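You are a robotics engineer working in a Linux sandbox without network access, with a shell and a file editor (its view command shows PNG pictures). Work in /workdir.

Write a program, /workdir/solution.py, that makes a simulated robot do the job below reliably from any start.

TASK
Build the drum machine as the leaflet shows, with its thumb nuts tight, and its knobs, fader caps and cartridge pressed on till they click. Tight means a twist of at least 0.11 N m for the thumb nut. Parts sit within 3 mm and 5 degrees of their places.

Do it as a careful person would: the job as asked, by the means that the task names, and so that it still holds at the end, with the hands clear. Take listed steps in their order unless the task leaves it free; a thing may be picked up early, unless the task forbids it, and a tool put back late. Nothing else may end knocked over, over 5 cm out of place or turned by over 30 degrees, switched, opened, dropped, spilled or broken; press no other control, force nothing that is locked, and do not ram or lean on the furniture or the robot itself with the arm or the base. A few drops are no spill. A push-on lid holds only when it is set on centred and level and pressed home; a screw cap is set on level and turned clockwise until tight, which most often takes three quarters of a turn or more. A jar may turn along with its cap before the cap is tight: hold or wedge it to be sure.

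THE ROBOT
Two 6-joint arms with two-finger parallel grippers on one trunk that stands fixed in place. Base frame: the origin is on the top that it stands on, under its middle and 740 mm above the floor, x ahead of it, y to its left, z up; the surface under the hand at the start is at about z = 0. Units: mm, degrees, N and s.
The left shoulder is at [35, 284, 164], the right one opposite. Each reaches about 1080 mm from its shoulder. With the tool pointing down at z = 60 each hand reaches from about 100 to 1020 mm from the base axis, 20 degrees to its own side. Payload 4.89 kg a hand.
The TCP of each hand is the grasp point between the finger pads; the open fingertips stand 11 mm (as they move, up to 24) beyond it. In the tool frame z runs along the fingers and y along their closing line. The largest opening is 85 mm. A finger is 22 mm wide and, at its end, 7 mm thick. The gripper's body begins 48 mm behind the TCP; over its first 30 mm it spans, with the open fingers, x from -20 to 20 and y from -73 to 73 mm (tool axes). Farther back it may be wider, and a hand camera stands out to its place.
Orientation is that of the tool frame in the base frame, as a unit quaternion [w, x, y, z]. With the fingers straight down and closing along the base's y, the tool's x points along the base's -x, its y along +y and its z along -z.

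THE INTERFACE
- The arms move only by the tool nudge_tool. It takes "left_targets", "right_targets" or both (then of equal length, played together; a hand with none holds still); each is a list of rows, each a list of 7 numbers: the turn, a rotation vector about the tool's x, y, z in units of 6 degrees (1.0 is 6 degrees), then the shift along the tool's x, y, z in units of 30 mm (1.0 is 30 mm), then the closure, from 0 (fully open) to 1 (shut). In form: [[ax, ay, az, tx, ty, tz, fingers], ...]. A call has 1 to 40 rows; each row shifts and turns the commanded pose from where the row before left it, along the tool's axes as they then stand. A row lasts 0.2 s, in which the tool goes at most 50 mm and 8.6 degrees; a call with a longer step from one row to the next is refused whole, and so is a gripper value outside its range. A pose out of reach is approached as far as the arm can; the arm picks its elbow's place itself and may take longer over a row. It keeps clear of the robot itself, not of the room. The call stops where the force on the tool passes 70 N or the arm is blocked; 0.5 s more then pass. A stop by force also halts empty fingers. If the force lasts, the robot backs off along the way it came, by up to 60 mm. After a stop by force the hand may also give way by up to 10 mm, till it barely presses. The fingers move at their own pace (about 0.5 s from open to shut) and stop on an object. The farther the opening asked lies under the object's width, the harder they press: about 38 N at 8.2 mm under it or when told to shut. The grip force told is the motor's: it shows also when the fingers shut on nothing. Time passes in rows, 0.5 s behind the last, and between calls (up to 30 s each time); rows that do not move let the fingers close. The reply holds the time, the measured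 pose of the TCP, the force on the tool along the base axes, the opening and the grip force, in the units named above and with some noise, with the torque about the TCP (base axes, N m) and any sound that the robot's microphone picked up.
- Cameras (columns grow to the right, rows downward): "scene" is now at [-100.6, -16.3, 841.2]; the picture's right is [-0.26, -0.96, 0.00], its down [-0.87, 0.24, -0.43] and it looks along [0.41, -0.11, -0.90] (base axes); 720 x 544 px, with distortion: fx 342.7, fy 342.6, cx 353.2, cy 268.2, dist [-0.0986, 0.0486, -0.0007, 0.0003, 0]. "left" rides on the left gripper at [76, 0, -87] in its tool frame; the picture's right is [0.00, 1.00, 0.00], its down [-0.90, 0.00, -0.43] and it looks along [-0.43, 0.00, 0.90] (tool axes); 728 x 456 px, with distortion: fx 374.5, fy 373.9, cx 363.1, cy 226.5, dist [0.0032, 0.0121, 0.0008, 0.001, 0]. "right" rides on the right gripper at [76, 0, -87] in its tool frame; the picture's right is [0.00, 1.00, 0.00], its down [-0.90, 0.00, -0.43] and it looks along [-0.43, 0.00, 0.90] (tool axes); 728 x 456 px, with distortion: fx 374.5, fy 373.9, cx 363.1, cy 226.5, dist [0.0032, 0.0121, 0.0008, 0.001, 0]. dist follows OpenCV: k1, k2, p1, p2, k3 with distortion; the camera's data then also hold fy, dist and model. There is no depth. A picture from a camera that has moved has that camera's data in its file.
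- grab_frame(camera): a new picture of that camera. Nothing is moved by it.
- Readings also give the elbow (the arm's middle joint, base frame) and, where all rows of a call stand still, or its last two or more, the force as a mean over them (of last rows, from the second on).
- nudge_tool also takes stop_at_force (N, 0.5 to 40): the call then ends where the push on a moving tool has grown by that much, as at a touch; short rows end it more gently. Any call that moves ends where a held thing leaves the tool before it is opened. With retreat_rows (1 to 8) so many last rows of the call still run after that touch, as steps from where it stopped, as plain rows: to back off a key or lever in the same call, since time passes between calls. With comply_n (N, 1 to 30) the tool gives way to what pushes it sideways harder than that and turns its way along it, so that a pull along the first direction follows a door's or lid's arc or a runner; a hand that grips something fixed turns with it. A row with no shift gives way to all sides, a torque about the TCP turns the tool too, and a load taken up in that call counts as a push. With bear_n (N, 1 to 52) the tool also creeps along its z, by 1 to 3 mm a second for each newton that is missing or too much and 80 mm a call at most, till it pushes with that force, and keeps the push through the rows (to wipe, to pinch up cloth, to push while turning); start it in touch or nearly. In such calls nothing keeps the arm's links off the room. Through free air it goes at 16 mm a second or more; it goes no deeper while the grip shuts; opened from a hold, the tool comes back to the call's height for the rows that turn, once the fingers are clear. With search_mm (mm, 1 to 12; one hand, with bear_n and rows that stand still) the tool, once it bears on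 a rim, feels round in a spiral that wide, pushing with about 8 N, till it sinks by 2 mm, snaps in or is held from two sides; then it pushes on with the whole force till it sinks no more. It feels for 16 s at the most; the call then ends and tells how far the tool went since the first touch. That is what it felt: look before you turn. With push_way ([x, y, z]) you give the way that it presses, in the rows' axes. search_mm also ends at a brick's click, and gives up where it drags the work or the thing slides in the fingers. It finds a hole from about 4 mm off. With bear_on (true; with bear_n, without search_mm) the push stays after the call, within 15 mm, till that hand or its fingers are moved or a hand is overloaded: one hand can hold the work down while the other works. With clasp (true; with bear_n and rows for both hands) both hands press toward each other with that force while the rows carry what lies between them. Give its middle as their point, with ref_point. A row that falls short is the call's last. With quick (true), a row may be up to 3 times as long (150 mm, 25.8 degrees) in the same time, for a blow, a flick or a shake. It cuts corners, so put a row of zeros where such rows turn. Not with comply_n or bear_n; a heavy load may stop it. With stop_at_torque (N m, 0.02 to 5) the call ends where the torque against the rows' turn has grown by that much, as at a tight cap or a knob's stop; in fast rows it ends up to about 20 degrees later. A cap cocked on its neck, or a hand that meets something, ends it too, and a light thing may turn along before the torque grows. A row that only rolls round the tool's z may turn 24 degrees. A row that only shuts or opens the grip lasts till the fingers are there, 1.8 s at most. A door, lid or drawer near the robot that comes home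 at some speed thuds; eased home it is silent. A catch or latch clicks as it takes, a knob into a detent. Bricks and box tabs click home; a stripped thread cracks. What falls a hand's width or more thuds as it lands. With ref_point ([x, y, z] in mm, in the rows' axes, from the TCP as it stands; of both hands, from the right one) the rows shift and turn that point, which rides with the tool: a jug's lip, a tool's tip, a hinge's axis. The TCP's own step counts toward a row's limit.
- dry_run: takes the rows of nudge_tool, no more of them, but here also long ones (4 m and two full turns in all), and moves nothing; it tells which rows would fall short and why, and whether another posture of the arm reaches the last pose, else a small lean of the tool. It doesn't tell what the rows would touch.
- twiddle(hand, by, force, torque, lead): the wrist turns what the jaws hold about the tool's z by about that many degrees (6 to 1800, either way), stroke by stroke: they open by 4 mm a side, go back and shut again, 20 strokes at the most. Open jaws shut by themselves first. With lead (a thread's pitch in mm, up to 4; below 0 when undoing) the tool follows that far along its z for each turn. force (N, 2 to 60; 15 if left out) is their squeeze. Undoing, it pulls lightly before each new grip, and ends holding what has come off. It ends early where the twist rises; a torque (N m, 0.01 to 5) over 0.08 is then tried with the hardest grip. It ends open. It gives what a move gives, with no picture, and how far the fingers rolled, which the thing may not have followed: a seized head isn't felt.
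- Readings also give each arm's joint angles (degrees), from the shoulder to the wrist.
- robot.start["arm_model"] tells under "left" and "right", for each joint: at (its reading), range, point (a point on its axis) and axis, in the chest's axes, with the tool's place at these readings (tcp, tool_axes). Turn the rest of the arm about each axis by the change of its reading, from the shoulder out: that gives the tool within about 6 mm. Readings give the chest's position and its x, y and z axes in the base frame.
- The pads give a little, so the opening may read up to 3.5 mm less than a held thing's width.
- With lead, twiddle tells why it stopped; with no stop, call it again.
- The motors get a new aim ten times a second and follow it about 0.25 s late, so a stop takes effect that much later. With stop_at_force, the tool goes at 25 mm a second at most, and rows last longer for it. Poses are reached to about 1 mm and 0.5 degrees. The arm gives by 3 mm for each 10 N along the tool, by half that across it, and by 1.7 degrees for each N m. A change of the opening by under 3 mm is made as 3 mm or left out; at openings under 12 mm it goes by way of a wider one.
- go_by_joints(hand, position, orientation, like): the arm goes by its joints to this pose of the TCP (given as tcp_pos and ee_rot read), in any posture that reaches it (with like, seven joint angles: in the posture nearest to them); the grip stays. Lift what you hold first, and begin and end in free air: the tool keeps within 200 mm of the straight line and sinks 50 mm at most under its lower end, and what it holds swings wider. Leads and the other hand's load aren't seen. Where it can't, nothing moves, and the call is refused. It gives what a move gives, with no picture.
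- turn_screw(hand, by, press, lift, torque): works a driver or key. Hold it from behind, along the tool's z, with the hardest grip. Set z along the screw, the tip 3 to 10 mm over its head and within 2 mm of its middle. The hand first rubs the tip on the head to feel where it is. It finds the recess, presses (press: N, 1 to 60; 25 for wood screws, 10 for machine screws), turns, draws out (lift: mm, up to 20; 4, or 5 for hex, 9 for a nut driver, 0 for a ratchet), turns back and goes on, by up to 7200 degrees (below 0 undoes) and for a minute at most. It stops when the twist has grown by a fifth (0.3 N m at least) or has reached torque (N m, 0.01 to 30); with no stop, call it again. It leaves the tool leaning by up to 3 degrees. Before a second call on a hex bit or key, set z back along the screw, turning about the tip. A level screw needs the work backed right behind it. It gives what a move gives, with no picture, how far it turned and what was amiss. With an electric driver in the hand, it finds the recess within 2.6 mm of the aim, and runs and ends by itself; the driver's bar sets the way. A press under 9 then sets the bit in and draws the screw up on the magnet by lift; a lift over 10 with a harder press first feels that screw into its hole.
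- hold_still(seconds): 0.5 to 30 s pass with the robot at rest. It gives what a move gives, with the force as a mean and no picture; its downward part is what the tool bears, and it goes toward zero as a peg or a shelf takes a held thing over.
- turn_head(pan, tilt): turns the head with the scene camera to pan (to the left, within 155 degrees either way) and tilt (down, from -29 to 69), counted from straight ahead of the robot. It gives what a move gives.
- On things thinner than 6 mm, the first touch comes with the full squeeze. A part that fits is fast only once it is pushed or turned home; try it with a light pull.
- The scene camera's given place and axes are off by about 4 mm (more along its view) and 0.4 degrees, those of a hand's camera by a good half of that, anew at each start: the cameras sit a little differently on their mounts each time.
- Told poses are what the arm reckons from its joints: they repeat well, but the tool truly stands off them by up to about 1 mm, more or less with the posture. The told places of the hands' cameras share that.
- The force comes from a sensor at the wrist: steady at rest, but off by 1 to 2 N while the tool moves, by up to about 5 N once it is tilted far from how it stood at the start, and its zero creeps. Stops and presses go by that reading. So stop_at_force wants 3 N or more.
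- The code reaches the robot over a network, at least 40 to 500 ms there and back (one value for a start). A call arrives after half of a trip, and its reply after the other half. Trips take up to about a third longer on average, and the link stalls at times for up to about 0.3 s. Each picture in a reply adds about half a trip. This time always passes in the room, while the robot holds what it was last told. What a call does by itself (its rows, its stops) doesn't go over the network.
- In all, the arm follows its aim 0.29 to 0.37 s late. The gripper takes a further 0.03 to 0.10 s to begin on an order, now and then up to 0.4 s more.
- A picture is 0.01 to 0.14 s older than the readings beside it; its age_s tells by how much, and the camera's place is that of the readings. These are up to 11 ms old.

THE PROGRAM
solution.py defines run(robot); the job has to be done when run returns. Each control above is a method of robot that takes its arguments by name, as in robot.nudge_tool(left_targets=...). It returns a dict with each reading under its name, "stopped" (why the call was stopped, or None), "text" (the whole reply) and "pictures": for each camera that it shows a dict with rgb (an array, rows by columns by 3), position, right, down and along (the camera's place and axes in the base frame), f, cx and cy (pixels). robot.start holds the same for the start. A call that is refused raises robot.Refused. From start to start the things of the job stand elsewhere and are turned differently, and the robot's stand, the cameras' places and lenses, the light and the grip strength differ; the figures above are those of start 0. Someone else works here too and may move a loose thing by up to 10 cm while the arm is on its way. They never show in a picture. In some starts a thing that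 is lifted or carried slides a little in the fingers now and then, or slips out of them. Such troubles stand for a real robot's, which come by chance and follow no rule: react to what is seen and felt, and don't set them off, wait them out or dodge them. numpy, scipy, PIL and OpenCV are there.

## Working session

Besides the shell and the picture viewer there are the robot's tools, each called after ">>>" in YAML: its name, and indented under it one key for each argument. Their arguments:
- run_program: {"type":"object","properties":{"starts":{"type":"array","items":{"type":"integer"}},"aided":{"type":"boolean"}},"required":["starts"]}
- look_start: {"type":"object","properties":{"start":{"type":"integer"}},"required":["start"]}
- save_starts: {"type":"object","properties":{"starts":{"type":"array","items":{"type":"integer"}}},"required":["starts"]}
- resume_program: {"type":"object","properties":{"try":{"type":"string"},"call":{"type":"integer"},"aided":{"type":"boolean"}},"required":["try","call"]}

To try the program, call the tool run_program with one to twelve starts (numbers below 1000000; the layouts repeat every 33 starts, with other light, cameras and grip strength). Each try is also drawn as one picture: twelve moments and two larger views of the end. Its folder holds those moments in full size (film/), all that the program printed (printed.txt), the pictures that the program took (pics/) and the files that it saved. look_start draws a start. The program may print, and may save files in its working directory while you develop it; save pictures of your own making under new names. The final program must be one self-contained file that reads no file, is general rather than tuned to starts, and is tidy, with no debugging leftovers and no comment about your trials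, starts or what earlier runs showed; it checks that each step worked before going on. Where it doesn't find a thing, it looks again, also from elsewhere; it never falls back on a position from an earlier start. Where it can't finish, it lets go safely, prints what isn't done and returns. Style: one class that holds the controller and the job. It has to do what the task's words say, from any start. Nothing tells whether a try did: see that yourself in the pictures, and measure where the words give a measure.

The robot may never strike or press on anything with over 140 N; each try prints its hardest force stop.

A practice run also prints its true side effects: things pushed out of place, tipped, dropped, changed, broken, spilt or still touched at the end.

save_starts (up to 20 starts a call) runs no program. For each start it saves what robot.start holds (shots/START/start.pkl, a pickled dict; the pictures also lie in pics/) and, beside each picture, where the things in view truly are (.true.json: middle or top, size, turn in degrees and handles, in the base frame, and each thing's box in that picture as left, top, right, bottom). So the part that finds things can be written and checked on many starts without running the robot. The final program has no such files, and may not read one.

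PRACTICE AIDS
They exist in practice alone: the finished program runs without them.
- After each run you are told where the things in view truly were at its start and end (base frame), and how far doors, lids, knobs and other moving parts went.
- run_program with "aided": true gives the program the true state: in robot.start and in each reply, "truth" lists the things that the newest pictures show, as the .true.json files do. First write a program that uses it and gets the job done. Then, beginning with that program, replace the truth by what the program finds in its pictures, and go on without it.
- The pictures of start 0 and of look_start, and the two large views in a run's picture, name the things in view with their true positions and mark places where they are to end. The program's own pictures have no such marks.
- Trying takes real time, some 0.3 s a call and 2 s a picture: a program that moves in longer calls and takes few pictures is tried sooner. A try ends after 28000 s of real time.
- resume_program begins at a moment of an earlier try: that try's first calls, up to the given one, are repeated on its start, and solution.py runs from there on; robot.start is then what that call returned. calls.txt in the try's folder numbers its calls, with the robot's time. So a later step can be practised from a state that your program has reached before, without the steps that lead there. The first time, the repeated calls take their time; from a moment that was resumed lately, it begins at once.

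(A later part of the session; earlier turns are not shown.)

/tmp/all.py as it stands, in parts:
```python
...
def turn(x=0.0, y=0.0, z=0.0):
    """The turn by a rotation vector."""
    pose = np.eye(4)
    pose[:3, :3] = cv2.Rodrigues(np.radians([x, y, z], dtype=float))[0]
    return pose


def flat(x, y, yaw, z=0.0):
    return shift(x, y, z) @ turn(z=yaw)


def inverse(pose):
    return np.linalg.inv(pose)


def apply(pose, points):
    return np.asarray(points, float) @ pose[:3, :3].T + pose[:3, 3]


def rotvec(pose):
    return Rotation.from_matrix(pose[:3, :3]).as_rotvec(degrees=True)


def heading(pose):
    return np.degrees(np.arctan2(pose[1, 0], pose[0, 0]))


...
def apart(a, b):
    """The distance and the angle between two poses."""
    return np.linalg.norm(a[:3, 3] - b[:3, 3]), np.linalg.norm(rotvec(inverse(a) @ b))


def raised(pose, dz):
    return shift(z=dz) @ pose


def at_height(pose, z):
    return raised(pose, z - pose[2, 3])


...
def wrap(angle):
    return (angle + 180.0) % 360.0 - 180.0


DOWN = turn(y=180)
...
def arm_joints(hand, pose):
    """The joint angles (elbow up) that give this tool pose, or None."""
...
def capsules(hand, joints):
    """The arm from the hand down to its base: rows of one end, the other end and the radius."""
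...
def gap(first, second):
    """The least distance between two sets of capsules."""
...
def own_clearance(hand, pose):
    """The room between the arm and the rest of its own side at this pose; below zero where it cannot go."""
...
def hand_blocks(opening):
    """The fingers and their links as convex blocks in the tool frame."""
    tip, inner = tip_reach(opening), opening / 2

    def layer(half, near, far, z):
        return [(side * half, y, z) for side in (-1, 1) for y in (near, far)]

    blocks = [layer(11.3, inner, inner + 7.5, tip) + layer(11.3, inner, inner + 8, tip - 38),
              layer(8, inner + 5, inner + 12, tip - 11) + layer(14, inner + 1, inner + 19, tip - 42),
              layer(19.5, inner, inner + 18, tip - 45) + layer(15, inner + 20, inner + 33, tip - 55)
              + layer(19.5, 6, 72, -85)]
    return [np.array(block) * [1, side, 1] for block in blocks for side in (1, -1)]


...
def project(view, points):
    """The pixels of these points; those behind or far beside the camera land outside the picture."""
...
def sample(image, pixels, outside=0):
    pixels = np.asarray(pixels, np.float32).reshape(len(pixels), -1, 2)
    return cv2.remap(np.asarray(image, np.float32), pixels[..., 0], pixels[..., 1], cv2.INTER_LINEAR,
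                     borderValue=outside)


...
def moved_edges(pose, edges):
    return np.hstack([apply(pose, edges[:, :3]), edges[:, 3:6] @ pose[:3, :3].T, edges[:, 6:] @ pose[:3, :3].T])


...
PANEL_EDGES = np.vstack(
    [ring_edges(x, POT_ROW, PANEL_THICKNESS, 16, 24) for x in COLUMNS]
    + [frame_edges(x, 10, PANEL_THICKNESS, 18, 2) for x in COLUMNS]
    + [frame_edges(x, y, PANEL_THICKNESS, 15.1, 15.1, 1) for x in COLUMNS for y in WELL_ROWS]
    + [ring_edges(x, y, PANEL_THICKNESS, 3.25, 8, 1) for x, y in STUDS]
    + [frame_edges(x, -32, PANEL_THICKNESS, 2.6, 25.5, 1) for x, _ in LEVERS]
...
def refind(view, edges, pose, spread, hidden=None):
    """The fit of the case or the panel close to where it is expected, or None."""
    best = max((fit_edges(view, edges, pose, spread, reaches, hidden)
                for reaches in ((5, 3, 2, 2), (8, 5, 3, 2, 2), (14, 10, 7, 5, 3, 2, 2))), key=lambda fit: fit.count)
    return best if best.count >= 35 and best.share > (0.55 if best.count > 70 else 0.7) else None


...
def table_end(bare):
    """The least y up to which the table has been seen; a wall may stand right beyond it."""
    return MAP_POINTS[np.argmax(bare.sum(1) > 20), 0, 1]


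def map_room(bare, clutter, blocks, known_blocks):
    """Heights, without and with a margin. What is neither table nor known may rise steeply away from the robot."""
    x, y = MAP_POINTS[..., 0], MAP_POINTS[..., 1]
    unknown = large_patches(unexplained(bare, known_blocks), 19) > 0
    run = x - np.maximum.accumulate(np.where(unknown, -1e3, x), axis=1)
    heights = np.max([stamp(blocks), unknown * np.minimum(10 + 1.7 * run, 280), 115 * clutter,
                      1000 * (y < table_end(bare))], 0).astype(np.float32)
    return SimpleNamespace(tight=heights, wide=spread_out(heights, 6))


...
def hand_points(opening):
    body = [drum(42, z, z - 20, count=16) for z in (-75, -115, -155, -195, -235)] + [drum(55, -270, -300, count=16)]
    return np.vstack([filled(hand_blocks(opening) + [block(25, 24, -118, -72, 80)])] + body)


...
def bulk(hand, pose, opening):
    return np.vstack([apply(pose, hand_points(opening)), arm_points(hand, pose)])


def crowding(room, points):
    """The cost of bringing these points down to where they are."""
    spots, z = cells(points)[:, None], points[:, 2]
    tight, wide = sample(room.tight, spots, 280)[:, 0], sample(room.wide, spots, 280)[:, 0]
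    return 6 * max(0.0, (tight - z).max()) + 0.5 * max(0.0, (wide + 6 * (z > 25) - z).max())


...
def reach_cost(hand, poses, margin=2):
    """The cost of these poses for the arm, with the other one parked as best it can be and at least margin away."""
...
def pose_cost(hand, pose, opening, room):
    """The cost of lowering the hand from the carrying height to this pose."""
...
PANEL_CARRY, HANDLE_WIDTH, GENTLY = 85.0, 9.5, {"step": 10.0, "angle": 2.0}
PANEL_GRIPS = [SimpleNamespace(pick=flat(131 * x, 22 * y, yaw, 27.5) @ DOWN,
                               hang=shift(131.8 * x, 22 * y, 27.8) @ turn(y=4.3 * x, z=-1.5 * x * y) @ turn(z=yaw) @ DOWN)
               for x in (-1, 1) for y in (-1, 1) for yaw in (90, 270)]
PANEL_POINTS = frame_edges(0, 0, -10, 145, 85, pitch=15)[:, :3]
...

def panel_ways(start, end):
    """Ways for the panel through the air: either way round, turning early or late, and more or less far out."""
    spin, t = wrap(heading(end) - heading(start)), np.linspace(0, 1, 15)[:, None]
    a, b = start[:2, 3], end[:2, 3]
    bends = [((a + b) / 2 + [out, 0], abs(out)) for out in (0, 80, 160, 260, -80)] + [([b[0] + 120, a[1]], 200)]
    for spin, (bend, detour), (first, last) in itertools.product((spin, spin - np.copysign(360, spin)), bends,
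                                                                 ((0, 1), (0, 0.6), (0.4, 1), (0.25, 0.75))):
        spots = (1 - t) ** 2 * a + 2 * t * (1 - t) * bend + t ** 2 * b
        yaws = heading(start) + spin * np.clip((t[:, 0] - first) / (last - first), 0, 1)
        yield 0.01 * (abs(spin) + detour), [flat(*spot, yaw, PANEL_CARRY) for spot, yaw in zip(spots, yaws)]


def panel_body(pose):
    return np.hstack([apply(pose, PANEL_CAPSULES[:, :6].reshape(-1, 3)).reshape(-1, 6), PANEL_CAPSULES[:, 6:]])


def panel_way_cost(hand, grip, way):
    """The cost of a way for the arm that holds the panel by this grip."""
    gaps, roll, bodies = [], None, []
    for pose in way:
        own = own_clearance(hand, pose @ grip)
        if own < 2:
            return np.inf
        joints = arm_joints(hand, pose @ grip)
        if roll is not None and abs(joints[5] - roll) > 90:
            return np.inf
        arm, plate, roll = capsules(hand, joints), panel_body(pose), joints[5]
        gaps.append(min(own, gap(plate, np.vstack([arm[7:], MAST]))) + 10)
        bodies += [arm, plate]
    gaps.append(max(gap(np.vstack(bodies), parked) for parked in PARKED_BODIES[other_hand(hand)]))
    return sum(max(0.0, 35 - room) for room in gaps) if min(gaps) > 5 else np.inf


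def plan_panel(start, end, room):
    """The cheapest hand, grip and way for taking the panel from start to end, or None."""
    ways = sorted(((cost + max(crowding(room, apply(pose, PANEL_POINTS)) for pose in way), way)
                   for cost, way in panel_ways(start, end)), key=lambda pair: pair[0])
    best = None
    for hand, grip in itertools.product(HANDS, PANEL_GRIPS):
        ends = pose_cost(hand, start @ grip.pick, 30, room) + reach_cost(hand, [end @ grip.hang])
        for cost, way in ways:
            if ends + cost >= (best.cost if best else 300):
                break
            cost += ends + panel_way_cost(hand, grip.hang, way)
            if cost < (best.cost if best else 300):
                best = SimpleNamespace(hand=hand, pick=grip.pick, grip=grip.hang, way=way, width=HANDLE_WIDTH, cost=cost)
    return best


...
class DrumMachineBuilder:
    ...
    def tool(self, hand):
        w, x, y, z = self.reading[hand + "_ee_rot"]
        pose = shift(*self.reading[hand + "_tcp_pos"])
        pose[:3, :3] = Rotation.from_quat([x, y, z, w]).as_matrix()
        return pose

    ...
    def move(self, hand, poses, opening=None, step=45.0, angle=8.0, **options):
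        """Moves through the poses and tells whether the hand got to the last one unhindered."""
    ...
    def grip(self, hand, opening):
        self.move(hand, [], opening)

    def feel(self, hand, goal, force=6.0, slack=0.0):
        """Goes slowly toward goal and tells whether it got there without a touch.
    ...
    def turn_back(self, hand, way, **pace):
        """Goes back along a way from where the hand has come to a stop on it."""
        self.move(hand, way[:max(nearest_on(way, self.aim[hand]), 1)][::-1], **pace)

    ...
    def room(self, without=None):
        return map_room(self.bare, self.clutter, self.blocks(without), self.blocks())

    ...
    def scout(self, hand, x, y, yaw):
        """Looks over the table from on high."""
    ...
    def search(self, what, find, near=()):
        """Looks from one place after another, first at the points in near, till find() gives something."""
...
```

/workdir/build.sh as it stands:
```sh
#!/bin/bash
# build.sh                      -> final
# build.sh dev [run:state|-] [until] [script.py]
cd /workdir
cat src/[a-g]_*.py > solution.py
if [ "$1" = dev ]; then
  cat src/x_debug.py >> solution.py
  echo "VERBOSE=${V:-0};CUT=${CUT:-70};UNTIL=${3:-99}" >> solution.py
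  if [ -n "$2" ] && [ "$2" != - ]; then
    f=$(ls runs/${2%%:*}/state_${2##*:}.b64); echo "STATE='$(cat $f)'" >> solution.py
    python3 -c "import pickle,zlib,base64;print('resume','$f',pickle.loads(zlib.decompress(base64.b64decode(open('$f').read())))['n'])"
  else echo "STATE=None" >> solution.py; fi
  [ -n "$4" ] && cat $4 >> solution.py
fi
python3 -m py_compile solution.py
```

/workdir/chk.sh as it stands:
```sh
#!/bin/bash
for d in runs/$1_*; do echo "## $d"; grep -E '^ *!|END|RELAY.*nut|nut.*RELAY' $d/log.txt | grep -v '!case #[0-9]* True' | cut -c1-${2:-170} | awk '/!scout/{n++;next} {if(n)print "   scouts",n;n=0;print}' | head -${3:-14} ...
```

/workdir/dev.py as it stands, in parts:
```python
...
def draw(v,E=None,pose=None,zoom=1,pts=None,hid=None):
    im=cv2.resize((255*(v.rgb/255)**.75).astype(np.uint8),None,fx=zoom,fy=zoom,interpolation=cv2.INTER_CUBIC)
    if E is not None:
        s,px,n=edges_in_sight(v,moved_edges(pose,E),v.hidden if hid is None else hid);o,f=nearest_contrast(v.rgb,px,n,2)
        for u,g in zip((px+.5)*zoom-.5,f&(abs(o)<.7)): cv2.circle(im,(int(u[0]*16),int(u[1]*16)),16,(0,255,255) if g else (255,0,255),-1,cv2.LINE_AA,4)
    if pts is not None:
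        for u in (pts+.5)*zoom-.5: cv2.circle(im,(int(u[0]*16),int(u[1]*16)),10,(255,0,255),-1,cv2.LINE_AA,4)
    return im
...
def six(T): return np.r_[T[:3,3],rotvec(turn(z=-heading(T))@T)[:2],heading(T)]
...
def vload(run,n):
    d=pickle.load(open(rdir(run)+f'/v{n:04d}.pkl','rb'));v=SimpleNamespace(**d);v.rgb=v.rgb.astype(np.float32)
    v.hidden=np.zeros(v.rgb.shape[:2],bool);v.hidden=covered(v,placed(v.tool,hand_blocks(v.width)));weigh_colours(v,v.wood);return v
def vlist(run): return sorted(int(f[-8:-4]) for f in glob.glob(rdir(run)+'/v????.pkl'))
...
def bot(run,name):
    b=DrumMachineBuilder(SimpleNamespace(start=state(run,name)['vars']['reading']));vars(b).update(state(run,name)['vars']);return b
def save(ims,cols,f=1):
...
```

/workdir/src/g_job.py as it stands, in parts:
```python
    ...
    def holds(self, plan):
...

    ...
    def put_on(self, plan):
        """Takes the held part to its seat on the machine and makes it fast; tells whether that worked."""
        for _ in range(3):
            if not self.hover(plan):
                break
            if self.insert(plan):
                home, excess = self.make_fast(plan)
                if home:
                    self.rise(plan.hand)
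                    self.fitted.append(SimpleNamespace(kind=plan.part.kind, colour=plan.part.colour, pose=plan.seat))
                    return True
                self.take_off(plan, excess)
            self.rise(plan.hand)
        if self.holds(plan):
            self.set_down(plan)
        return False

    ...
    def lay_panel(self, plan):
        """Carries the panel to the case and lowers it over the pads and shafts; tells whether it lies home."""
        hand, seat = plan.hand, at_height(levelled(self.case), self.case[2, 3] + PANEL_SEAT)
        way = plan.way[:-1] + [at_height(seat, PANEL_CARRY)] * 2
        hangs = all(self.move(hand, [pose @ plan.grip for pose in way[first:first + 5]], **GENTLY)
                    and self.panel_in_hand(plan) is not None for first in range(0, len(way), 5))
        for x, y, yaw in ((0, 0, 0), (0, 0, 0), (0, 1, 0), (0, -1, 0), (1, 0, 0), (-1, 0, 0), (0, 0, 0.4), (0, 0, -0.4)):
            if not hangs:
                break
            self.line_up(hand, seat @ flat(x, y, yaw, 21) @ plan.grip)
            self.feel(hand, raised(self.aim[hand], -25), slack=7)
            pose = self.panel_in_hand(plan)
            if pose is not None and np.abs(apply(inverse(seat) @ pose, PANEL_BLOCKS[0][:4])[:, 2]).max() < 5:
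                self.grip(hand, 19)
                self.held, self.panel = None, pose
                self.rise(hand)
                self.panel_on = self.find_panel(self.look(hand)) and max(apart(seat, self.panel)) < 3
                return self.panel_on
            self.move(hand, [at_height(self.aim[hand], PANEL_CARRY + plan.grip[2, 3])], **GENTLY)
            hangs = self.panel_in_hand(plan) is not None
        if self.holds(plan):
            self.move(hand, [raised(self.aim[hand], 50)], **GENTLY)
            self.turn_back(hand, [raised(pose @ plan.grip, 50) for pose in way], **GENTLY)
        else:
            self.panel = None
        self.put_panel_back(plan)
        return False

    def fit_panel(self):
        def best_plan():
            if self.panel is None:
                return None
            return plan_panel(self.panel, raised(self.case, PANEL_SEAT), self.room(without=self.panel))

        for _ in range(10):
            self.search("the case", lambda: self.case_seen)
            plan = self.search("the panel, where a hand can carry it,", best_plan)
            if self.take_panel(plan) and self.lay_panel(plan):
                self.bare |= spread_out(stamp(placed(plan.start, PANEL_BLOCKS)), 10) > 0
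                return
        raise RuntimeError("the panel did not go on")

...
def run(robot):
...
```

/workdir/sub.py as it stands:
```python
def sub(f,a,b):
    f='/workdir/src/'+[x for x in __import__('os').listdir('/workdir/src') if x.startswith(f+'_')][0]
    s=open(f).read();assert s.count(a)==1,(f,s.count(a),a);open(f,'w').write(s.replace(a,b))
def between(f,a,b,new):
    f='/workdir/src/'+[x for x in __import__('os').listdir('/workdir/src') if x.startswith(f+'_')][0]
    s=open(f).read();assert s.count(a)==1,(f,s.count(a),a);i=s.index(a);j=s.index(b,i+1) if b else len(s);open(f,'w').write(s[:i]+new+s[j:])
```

```bash
cd /workdir; ./chk.sh 032 150 8; cat > s1.py <<'E'
from dev import *
b=bot('032_start13','last');print(b.panel is not None and six(b.panel),table_end(b.bare))
b9=bot('032_start13','09');print(b9.panel is not None and six(b9.panel),table_end(b9.bare))
ims=[]
for n in vlist('032_start13'):
    v=vload('032_start13',n)
    if v.tool[1,3]<-500: ims.append(draw(v));print(n,six(v.tool@DOWN))
sc=cv2.imread(glob.glob('shots/13/pics/*scene.png')[0])[...,::-1]
save(ims[:3]+[sc],2,.7)
E
python3 s1.py
```

```text
## runs/032_start13
   scouts 15
END #235 t=479
## runs/032_start14
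END #494 t=1569
## runs/032_start15
END #491 t=1488
## runs/032_start16
  !LOST #92 0.0 [  -1.5  130.3   41.8   -0.1    0.2 -164.6]
  !take FAILED #94 40.0 seen True [ -1.6 130.1   0.    0.    0.   15. ]
  !take FAILED #96 40.0 seen False [ -1.6 130.1   0.    0.    0.   15. ]
END #517 t=1593
## runs/032_start18
  !take FAILED #448 36.0 seen False [ 480.9 -491.7    7.    90.     0.   -90.8]
END #504 t=1583
## runs/032_start19
  !LOST #116 0.0 [ 470.5 -121.4   41.5    0.    -0.2  174.7]
  !take FAILED #118 39.9 seen True [ 470.4 -121.1    0.     0.     0.    -5.3]
  !take FAILED #120 39.9 seen False [ 470.4 -121.1    0.     0.     0.    -5.3]
END #520 t=1622
## runs/032_start20
  !lay_panel #225 False [ 364.   -52.5    0.1   -0.     0.  -177.6]
  !take_panel FAILED #229
END #545 t=1750
## runs/032_start21
  !take FAILED #105 40.0 seen True [503.2 140.1   0.    0.    0.   79.1]
  !LOST #110 0.0 [504.  140.7  41.7   0.4  -0.1 -10.8]
  !take FAILED #112 40.0 seen True [503.3 140.4   0.    0.    0.   79.2]
  !take FAILED #114 40.0 seen False [503.3 140.4   0.    0.    0.   79.2]
   scouts 1
END #514 t=1621
[ 109.88 -709.12    5.82   -0.17   -0.24  -90.14] -912.0
[ 110.1  -708.99    5.98   -0.14   -0.22  -90.14] -912.0
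7 [ 330.4  -560.2   330.1    -0.04    0.41  -89.86]
215 [ 300.1  -699.4   329.4     0.05    0.24  -90.18]
223 [ 401.   -560.1   330.      0.09   -0.02   -0.11]
227 [ 330.5  -560.8   329.4     0.02    0.23  -89.72]
```

View /workdir/view/a.png

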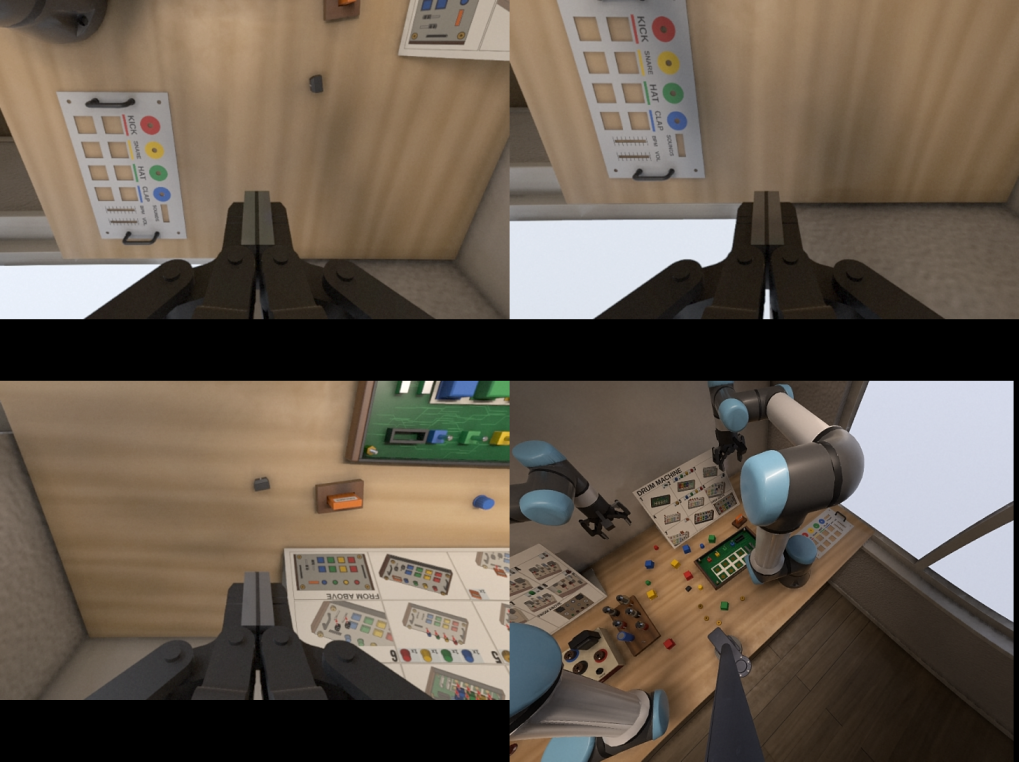

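```bash
cd /workdir && cat > s1.py <<'E'
from dev import *
b=bot('032_start13','09');room=b.room(b.panel);start,end=b.panel,raised(b.case,34)
ways = sorted(((cost + max(crowding(room, apply(pose, PANEL_POINTS)) for pose in way), way) for cost, way in panel_ways(start, end)), key=lambda pair: pair[0])
print([round(w[0]) for w in ways][::4])
for g in PANEL_GRIPS:
    T=start@g.pick;h='right'
    print(six(T@DOWN)[[0,1,5]].round(),'crowd',round(crowding(room,bulk(h,T,30))),'hand',round(crowding(room,apply(T,hand_points(30)))),'own',round(own_clearance(h,T)),round(own_clearance(h,at_height(T,140))),'end',reach_cost(h,[end@g.hang]),'way',min(c+panel_way_cost(h,g.hang,w) for c,w in ways), arm_joints(h,T) is not None and arm_joints(h,T).round())
im=np.clip(room.tight*2,0,255).astype(np.uint8);im=np.dstack([im,im,np.where(b.bare,60,im)])
im=np.ascontiguousarray(im.transpose(1,0,2)[::-1,::-1]);save([im[60:,200:]],1)
E
python3 s1.py; grep -E 'panel' runs/032_start20/log.txt | cut -c1-200; grep -E '^ *[.!]#?(21[4-9]|22[0-5]) ' runs/032_start20/log.txt | cut -c1-150;  grep -E '^ *[.!]#?(10[0-9]) ' runs/032_start21/log.txt | cut -c1-190
```

```text
[0, 1, 1, 2, 4, 4, 4, 5, 15, 213, 789, 825]
[  88. -578.   -0.] crowd 0 hand 0 own -1000 -37 end 0.0 way inf [-137.  -72.  165.   93.   90. -136.]
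[  88. -578.  180.] crowd 0 hand 0 own -1000 -37 end 0.0 way inf [-137.  -72.  165.   93.   90.   44.]
[ 132. -578.   -0.] crowd 0 hand 0 own -1000 -29 end 0.0 way inf [-116.  -60.  165.  105.   90. -116.]
[ 132. -578.  180.] crowd 0 hand 0 own -1000 -29 end 0.0 way inf [-116.  -60.  165.  105.   90.   64.]
[  88. -840.   -0.] crowd 443 hand 443 own 138 173 end inf way 256.5182897575499 [-105.    8.  134.  142.   90. -105.]
[  88. -840.  180.] crowd 443 hand 443 own 138 173 end 19.98783725701125 way 244.00350658435934 [-105.    8.  134.  142.   90.   75.]
[ 132. -840.   -0.] crowd 443 hand 443 own 142 176 end 0.0 way 202.3263937292969 [-99.   8. 134. 142.  90. -98.]
[ 132. -840.  180.] crowd 443 hand 443 own 142 176 end 0.0 way 202.32639372929685 [-99.   8. 134. 142.  90.  82.]
== 9 panel #198 t=403 cpu=11
 panel #198 left [ 264.3 -564.8    2.7    0.1    0.    92.8] cost 17 [131.8 -22.   27.8   4.3  -0.1  91.5]
  panel in hand #213 (array([132.4, -21.5,  28.2,   3.9,  -0.1,  91.2]), array([ 365.3,  -49.4,   85.2,   -0. ,    0.3, -177. ])) [([265.0, -565.0, 103.0], 93.0, 0)]
  panel in hand #215 (array([132.4, -21.5,  28.1,   3.9,  -0.2,  91.3]), array([ 260.6,   -4.1,   85.6,    0. ,   -0.1, -177.6])) [([310.0, -460.0, 103.0], 92.0, 0)]
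  panel in hand #218 None [([312.0, -356.0, 71.0], 152.0, 26)]
  !lay_panel #225 False [ 364.   -52.5    0.1   -0.     0.  -177.6]
 panel #225 left [ 262.5 -563.8   -0.     0.     0.    92.7] cost 19 [131.8 -22.   27.8   4.3  -0.1  91.5]
  !take_panel FAILED #229
 panel #229 left [ 250.2 -560.7   -0.1    0.     0.    89.5] cost 23 [131.8 -22.   27.8  -4.3   0.1 -88.5]
  panel in hand #240 (array([132. , -21.7,  28.2,  -3.7,   0.1, -88.9]), array([360.4, -62.3,  84.8,   0. ,   0.3, 179.7])) [([250.0, -561.0, 102.0], 90.0, 0)]
  panel in hand #242 (array([132. , -21.7,  28.1,  -3.8,   0.1, -88.6]), array([257.5, -14.4,  85. ,   0. ,  -0.1, 178.9])) [([298.0, -458.0, 103.0], 89.0, 0)]
  panel in hand #245 (array([132. , -21.7,  28.2,  -4.3,   0.6, -86.9]), array([126.8,  14.2,  83.9,  -0.7,  -0.4, 105.6])) [([326.0, -326.0, 101.0], 16.0, 1)]
  panel in hand #249 (array([132. , -21.7,  28.3,  -4.3,   1. , -86.6]), array([ 1.7, -1.2, 85.1, -0.9, -0.1,  0.3])) [([312.0, -201.0, 103.0], -90.0, 1)]
  panel in hand #252 (array([132. , -21.7,  28.3,  -4.3,   1. , -86.6]), array([ 2.1, -0.9, 85.2, -0.2, -0.1,  0.3])) [([312.0, -202.0, 103.0], -90.0, 0)]
  panel in hand #261 (array([131.9, -21.7,  28.4,  -4.3,   1.1, -86. ]), array([ 0.2,  0.5, 34. ,  0. ,  0.1, -0.2])) [([313.0, -200.0, 52.0], -90.0, 0)]
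  lay_panel #264 True [-0.1  0.6 33.8  0.1  0.  -0.1]
   .214 nudge l  [325.8, -326.9, 113.5] F [-0.2, 0.3, -3.3] w 10.4  
   .215 look l
   .216 nudge l  [215.2, -271.5, 113.4] F [-0.5, -0.6, -1.2] w 10.4  
   .217 nudge l  [210.1, -274.6, 113.1] F [0.3, -1.2, 0.0] w 10.4  
   .218 look l
   .219 nudge l  [209.8, -273.9, 163.3] F [-0.3, -0.5, -3.7] w 10.4  
   .220 nudge l  [330.7, -309.4, 163.4] F [0.5, 0.0, -2.2] w 10.4  
   .221 nudge l  [279.5, -431.4, 163.4] F [0.4, -0.7, -2.8] w 10.4  
   .222 nudge l {'stop_at_force': 6.16} [279.2, -429.8, 33.9] F [0.6, 0.0, 0.1] w 8.4 stopped in row 29 (left hand):  changed 
   .223 nudge l {'stop_at_force': 6.16} [278.5, -429.3, 33.8] F [0.0, -0.9, -1.6] w 8.4 stopped in row 3 (left hand):  changed  
   .224 nudge l  [278.2, -429.2, 33.4] F [-0.1, -1.0, 0.9] w 30.0  
   .225 nudge l  [278.0, -428.4, 139.6] F [0.7, -0.6, 0.2] w 30.0  
   .100 nudge l  [261.5, -125.1, 88.2] F [-0.3, -0.1, -0.1] w 34.1  
   .101 nudge l  [261.5, -125.1, 88.2] F [-0.5, 0.2, 0.1] w 0.0  
   .102 nudge l {'stop_at_force': 4.02} [261.5, -125.1, 68.1] F [-0.1, 0.2, 0.4] w 0.0 stopped in row 7 (left hand):  changed  
   .103 nudge l  [261.4, -124.9, 140.5] F [-0.2, 0.3, 0.2] w 0.0  
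   .104 nudge l  [506.1, 147.9, 139.7] F [-0.2, 0.3, 0.3] w 40.0  
   .105 look l
   .106 nudge l  [503.1, 140.2, 139.7] F [-0.3, 0.5, 0.1] w 40.0  
   .107 look l
   .108 nudge l  [503.6, 140.8, 115.0] F [-0.1, 0.2, 0.4] w 40.0  
   .109 nudge l {'stop_at_force': 6.0} [504.0, 140.7, 41.7] F [0.1, 0.0, 0.8] w 40.0  
```

View /workdir/view/a.png

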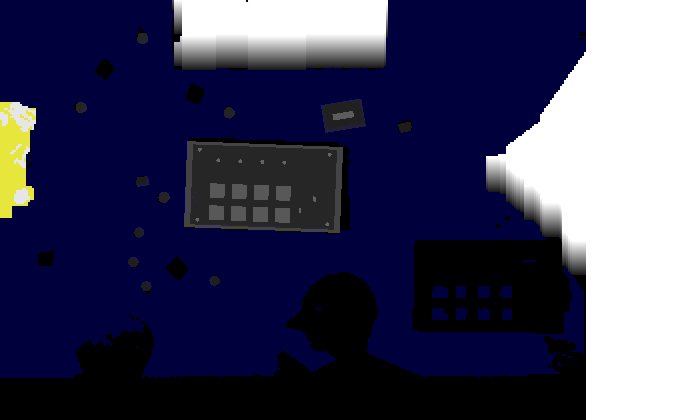

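```bash
cd /workdir && cat > s1.py <<'E'
from dev import *
for n in (7,215,227):
    v=vload('032_start13',n);out=[]
    for x in (80,140,200):
        y=np.arange(-880,-960,-1.);P=np.c_[y*0+x,y,y*0];t=sample(v.table,project(v,P))[:,0];out.append(y[np.argmax(t<.5)])
    print(n,out)
b=bot('032_start13','last');room=b.room(b.panel);start,end=b.panel,raised(b.case,34)
ways = sorted(((cost + max(crowding(room, apply(pose, PANEL_POINTS)) for pose in way), way) for cost, way in panel_ways(start, end)), key=lambda pair: pair[0])
g=PANEL_GRIPS[6];h='right'
L=sorted(((c+panel_way_cost(h,g.hang,w),c,w) for c,w in ways),key=lambda t:t[0])
print([(round(a),round(c)) for a,c,w in L[:6] if a<1e9])
for P in L[0][2]:
    arm=capsules(h,arm_joints(h,P@g.hang));print(six(P)[[0,1,5]].round(),round(own_clearance(h,P@g.hang)),[round(gap(panel_body(P),a[None])) for a in arm[9:]],round(crowding(room,bulk(h,P@g.hang,10))))
v=vload('032_start20',218);G=min((k.hang for k in PANEL_GRIPS),key=lambda h:np.abs(six(h@DOWN)[[0,1,5]]-(131.8,-22,91.5)).sum());E=moved_edges(inverse(G),PANEL_EDGES)
print([(a,k.count,rotvec(inverse(v.tool)@k.pose).round(),(inverse(v.tool)@k.pose)[:3,3].round()) for a in itertools.product((-26,-20,20,26),(0,-8,8),(0,-8,8,16,-16)) for k in [refind(v,E,v.tool@turn(*a),[3,1,3,4,4,4])] if k][:5])
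save([draw(v),draw(vload('032_start20',215))],2,.8)
E
python3 s1.py
```

```text
7 [np.float64(-880.0), np.float64(-882.0), np.float64(-880.0)]
215 [np.float64(-912.0), np.float64(-913.0), np.float64(-911.0)]
227 [np.float64(-880.0), np.float64(-884.0), np.float64(-880.0)]
[(2, 2), (2, 2), (2, 2), (2, 2), (71, 3), (71, 3)]
[ 110. -709.  -90.] 180 [63, 81, 68, 53] 5261
[ 153. -707.  -90.] 184 [73, 91, 65, 50] 5261
[ 191. -700.  -90.] 186 [77, 92, 66, 51] 407
[ 225. -689.  -91.] 187 [76, 88, 71, 56] 0
[ 254. -673.  -91.] 187 [72, 83, 78, 62] 0
[ 279. -653.  -91.] 184 [61, 77, 85, 69] 0
[ 300. -628.  -91.] 178 [50, 68, 92, 76] 0
[ 316. -599.  -91.] 171 [40, 57, 99, 83] 0
[ 328. -565.  -91.] 160 [31, 46, 108, 92] 0
[ 335. -527.  -91.] 147 [26, 39, 118, 101] 0
[ 338. -484.  -92.] 132 [28, 39, 120, 104] 0
[ 336. -437.  -92.] 115 [34, 44, 117, 100] 0
[ 330. -385.  -92.] 97 [35, 46, 109, 93] 0
[ 320. -329.  -92.] 80 [34, 48, 97, 81] 0
[ 305. -268.  -92.] 50 [36, 50, 77, 61] 0
[]
```

View /workdir/view/a.png

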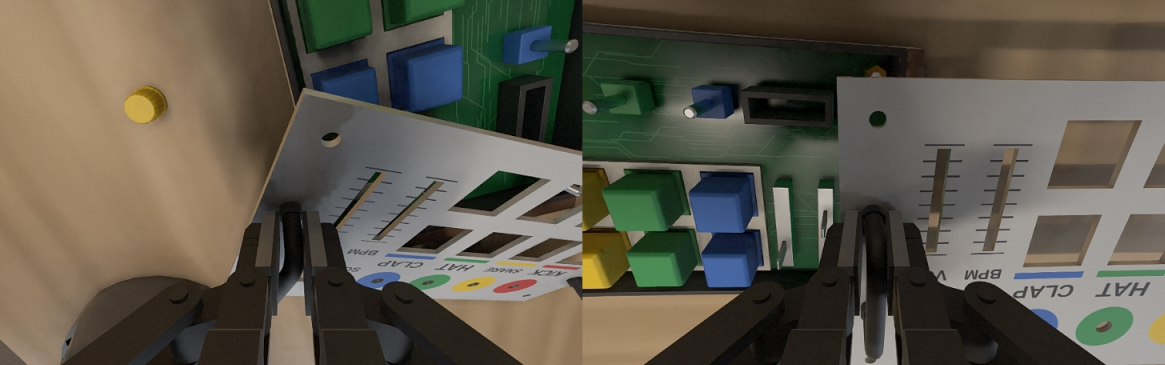

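```bash
cd /workdir && cat > s1.py <<'E'
from sub import *
sub('b','+ layer(19.5, 6, 72, -85)]','+ layer(19.5, 6, 64 + opening / 10, -85)]')
sub('e','0.5 * max(0.0, (wide + 6 * (z > 25) - z).max())','0.5 * np.clip((wide + 6 * (z > 25) - z).max(), 0, 120)')
sub('e','1000 * (y < table_end(bare))','1000 * (y < table_end(bare) - 4)')
between('e','def panel_ways','def panel_body','''def panel_ways(start, end):
    """Ways for the panel through the air: either way round, turning early or late, and more or less far out."""
    spin, t = wrap(heading(end) - heading(start)), np.linspace(0, 1, 15)[:, None]
    for aside in ((0, 0), (20, 25)):
        a, b = start[:2, 3] + aside, end[:2, 3]
        bends = [((a + b) / 2 + [out, 0], abs(out)) for out in (0, 80, 160, 260, -80)] + [([b[0] + 120, a[1]], 200)]
        for angle, (bend, detour), (first, last) in itertools.product((spin, spin - np.copysign(360, spin)), bends,
                                                                      ((0, 1), (0, 0.6), (0.4, 1), (0.25, 0.75))):
            spots = (1 - t) ** 2 * a + 2 * t * (1 - t) * bend + t ** 2 * b
            yaws = heading(start) + angle * np.clip((t[:, 0] - first) / (last - first), 0, 1)
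            yield (0.01 * (abs(angle) + detour) + 0.1 * sum(aside),
                   [flat(*spot, yaw, PANEL_CARRY) for spot, yaw in zip(spots, yaws)])


''')
sub('e','def panel_way_cost(hand, grip, way):','def panel_way_cost(hand, grip, way, room):')
sub('e','''    return sum(max(0.0, 35 - room) for room in gaps) if min(gaps) > 5 else np.inf''','''    if min(gaps) <= 5:
        return np.inf
    return sum(max(0.0, 35 - free) for free in gaps) + max(crowding(room, bulk(hand, pose @ grip, 30)) for pose in way)''')
sub('e','panel_way_cost(hand, grip.hang, way)','panel_way_cost(hand, grip.hang, way, room)')
sub('g','''            self.move(hand, [raised(self.aim[hand], 50)], **GENTLY)
            self.turn_back(hand, [raised(pose @ plan.grip, 50) for pose in way], **GENTLY)''','''            self.move(hand, [raised(self.aim[hand], 80)], **GENTLY)
            self.turn_back(hand, [raised(pose @ plan.grip, 80) for pose in way], **GENTLY)''')
sub('g','''        if self.holds(plan):
            self.feel(plan.hand, raised(plan.start @ plan.grip, -1), slack=4)''','''        if self.holds(plan):
            self.move(plan.hand, [raised(plan.way[0] @ plan.grip, 0)], **GENTLY)
            self.feel(plan.hand, raised(plan.start @ plan.grip, -1), slack=4)''') if 0 else 0
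E
python3 s1.py; cat > s1.py <<'E'
from dev import *
from multiprocessing import Pool
def one(run):
    try: b=bot(run,'09')
    except Exception: return
    if b.panel is None: return run[-7:],'none'
    t=time.time();pl=plan_panel(b.panel,raised(b.case,34),b.room(b.panel))
    return run[9:],pl and (pl.hand[0],round(pl.cost),round(apart(pl.way[0],at_height(b.panel,85))[0])),round(time.time()-t)
print('; '.join(str(r).replace("'",'').replace(',','') for r in Pool(2).map(one,[d[5:] for d in sorted(glob.glob('runs/02[58]_*')+glob.glob('runs/032_*'))])))
b=bot('032_start13','last');pl=plan_panel(b.panel,raised(b.case,34),b.room(b.panel));print(pl.cost,six(pl.way[0]))
E
python3 s1.py
```

```text
None; (11 (r 91 0) 4); (4 (r 2 0) 1); (5 (r 2 0) 1); (6 (r 0 0) 0); (7 (r 0 0) 0); (8 (r 2 0) 0); (9 (r 1 0) 0); (0 (l 3 0) 2); (1 (r 3 0) 1); (10 (l 3 0) 5); (11 (r 89 0) 4); (12 (r 1 0) 0); (17 (r 1 0) 0); (4 (r 2 0) 1); (6 (r 0 0) 0); (13 (r 170 32) 3); (14 (r 28 0) 0); (15 (r 1 0) 0); (16 (r 0 0) 0); (18 (r 1 0) 0); (19 (r 6 32) 5); (20 (l 8 32) 2); (21 (l 3 0) 6)
6.520205232733352 [ 129.88 -684.12   85.      0.      0.    -90.14]
```

```bash
cd /workdir && cp s1.py s2.py && cat > s1.py <<'E'
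from sub import *
sub('e','for aside in ((0, 0), (20, 25)):','for aside in ((0, 0), (20, 25), (45, 0)):')
sub('g','''        for _ in range(10):
            self.search("the case", lambda: self.case_seen)
            plan = self.search("the panel, where a hand can carry it,", best_plan)
            if self.take_panel''','''        for attempt in range(10):
            self.search("the case", lambda: self.case_seen)
            plan = self.search("the panel, where a hand can carry it,", best_plan)
            if plan.cost > 20 and attempt == 0:
                self.scout("right", 300, max(self.panel[1, 3], table_end(self.bare) + 150), -90)
            elif self.take_panel''')
E
python3 s1.py; python3 s2.py; ./build.sh dev
```

```text
None; (11 (r 91 0) 5); (4 (r 2 0) 1); (5 (r 2 0) 1); (6 (r 0 0) 0); (7 (r 0 0) 0); (8 (r 2 0) 0); (9 (r 1 0) 0); (0 (l 3 0) 2); (1 (r 3 0) 1); (10 (l 3 0) 5); (11 (r 89 0) 5); (12 (r 1 0) 0); (17 (r 1 0) 0); (4 (r 2 0) 1); (6 (r 0 0) 0); (13 (r 170 32) 4); (14 (r 28 0) 0); (15 (r 1 0) 0); (16 (r 0 0) 0); (18 (r 1 0) 0); (19 (r 6 32) 7); (20 (l 7 45) 2); (21 (l 3 0) 6)
6.520205232733352 [ 129.88 -684.12   85.      0.      0.    -90.14]
```

```bash
cd /workdir && cat > s1.py <<'E'
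from dev import *
for run in ('028_start11','032_start14'):
  b=bot(run,'09');room=b.room(b.panel);start,end=b.panel,raised(b.case,34);pl=plan_panel(start,end,room);h=pl.hand
  print(run,'ends',pose_cost(h,start@pl.pick,30,room),reach_cost(h,[end@pl.grip]),table_end(b.bare))
  for P in pl.way[::2]:
    arm=capsules(h,arm_joints(h,P@pl.grip));print(six(P)[[0,1,5]].round(),round(own_clearance(h,P@pl.grip)),[round(gap(panel_body(P),a[None])) for a in arm[9:]],round(crowding(room,bulk(h,P@pl.grip,30))),round(crowding(room,apply(P,PANEL_POINTS))))
E
python3 s1.py
```

```text
028_start11 ends 0.0 0.0 -896.0
[ 193. -636.   96.] 147 [9, 26, 11, -2] 0 0
[ 249. -588.  121.] 151 [14, 31, 20, 6] 0 0
[ 292. -540.  146.] 160 [25, 42, 39, 25] 0 0
[ 322. -492.  171.] 168 [40, 54, 50, 35] 0 0
[ 339. -444. -164.] 171 [70, 65, 42, 27] 0 0
[ 343. -396. -140.] 168 [111, 76, 41, 27] 0 0
[ 334. -348. -115.] 158 [145, 93, 61, 46] 0 0
[ 312. -300.  -90.] 142 [155, 120, 91, 75] 0 0
032_start14 ends 19.94575058466478 6.404803485100047 -808.0
[ 375. -621.  161.] 41 [59, 73, 140, 123] 0 0
[ 384. -566. -175.] 40 [51, 68, 111, 95] 0 0
[ 387. -511. -151.] 61 [70, 87, 105, 88] 0 0
[ 384. -456. -127.] 91 [79, 93, 118, 102] 0 0
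[ 374. -401. -104.] 107 [77, 89, 141, 125] 0 0
[ 358. -346.  -99.] 94 [65, 78, 121, 105] 0 0
[ 335. -291.  -99.] 62 [51, 65, 91, 75] 0 0
[ 305. -237.  -99.] 28 [37, 52, 72, 56] 0 0
```

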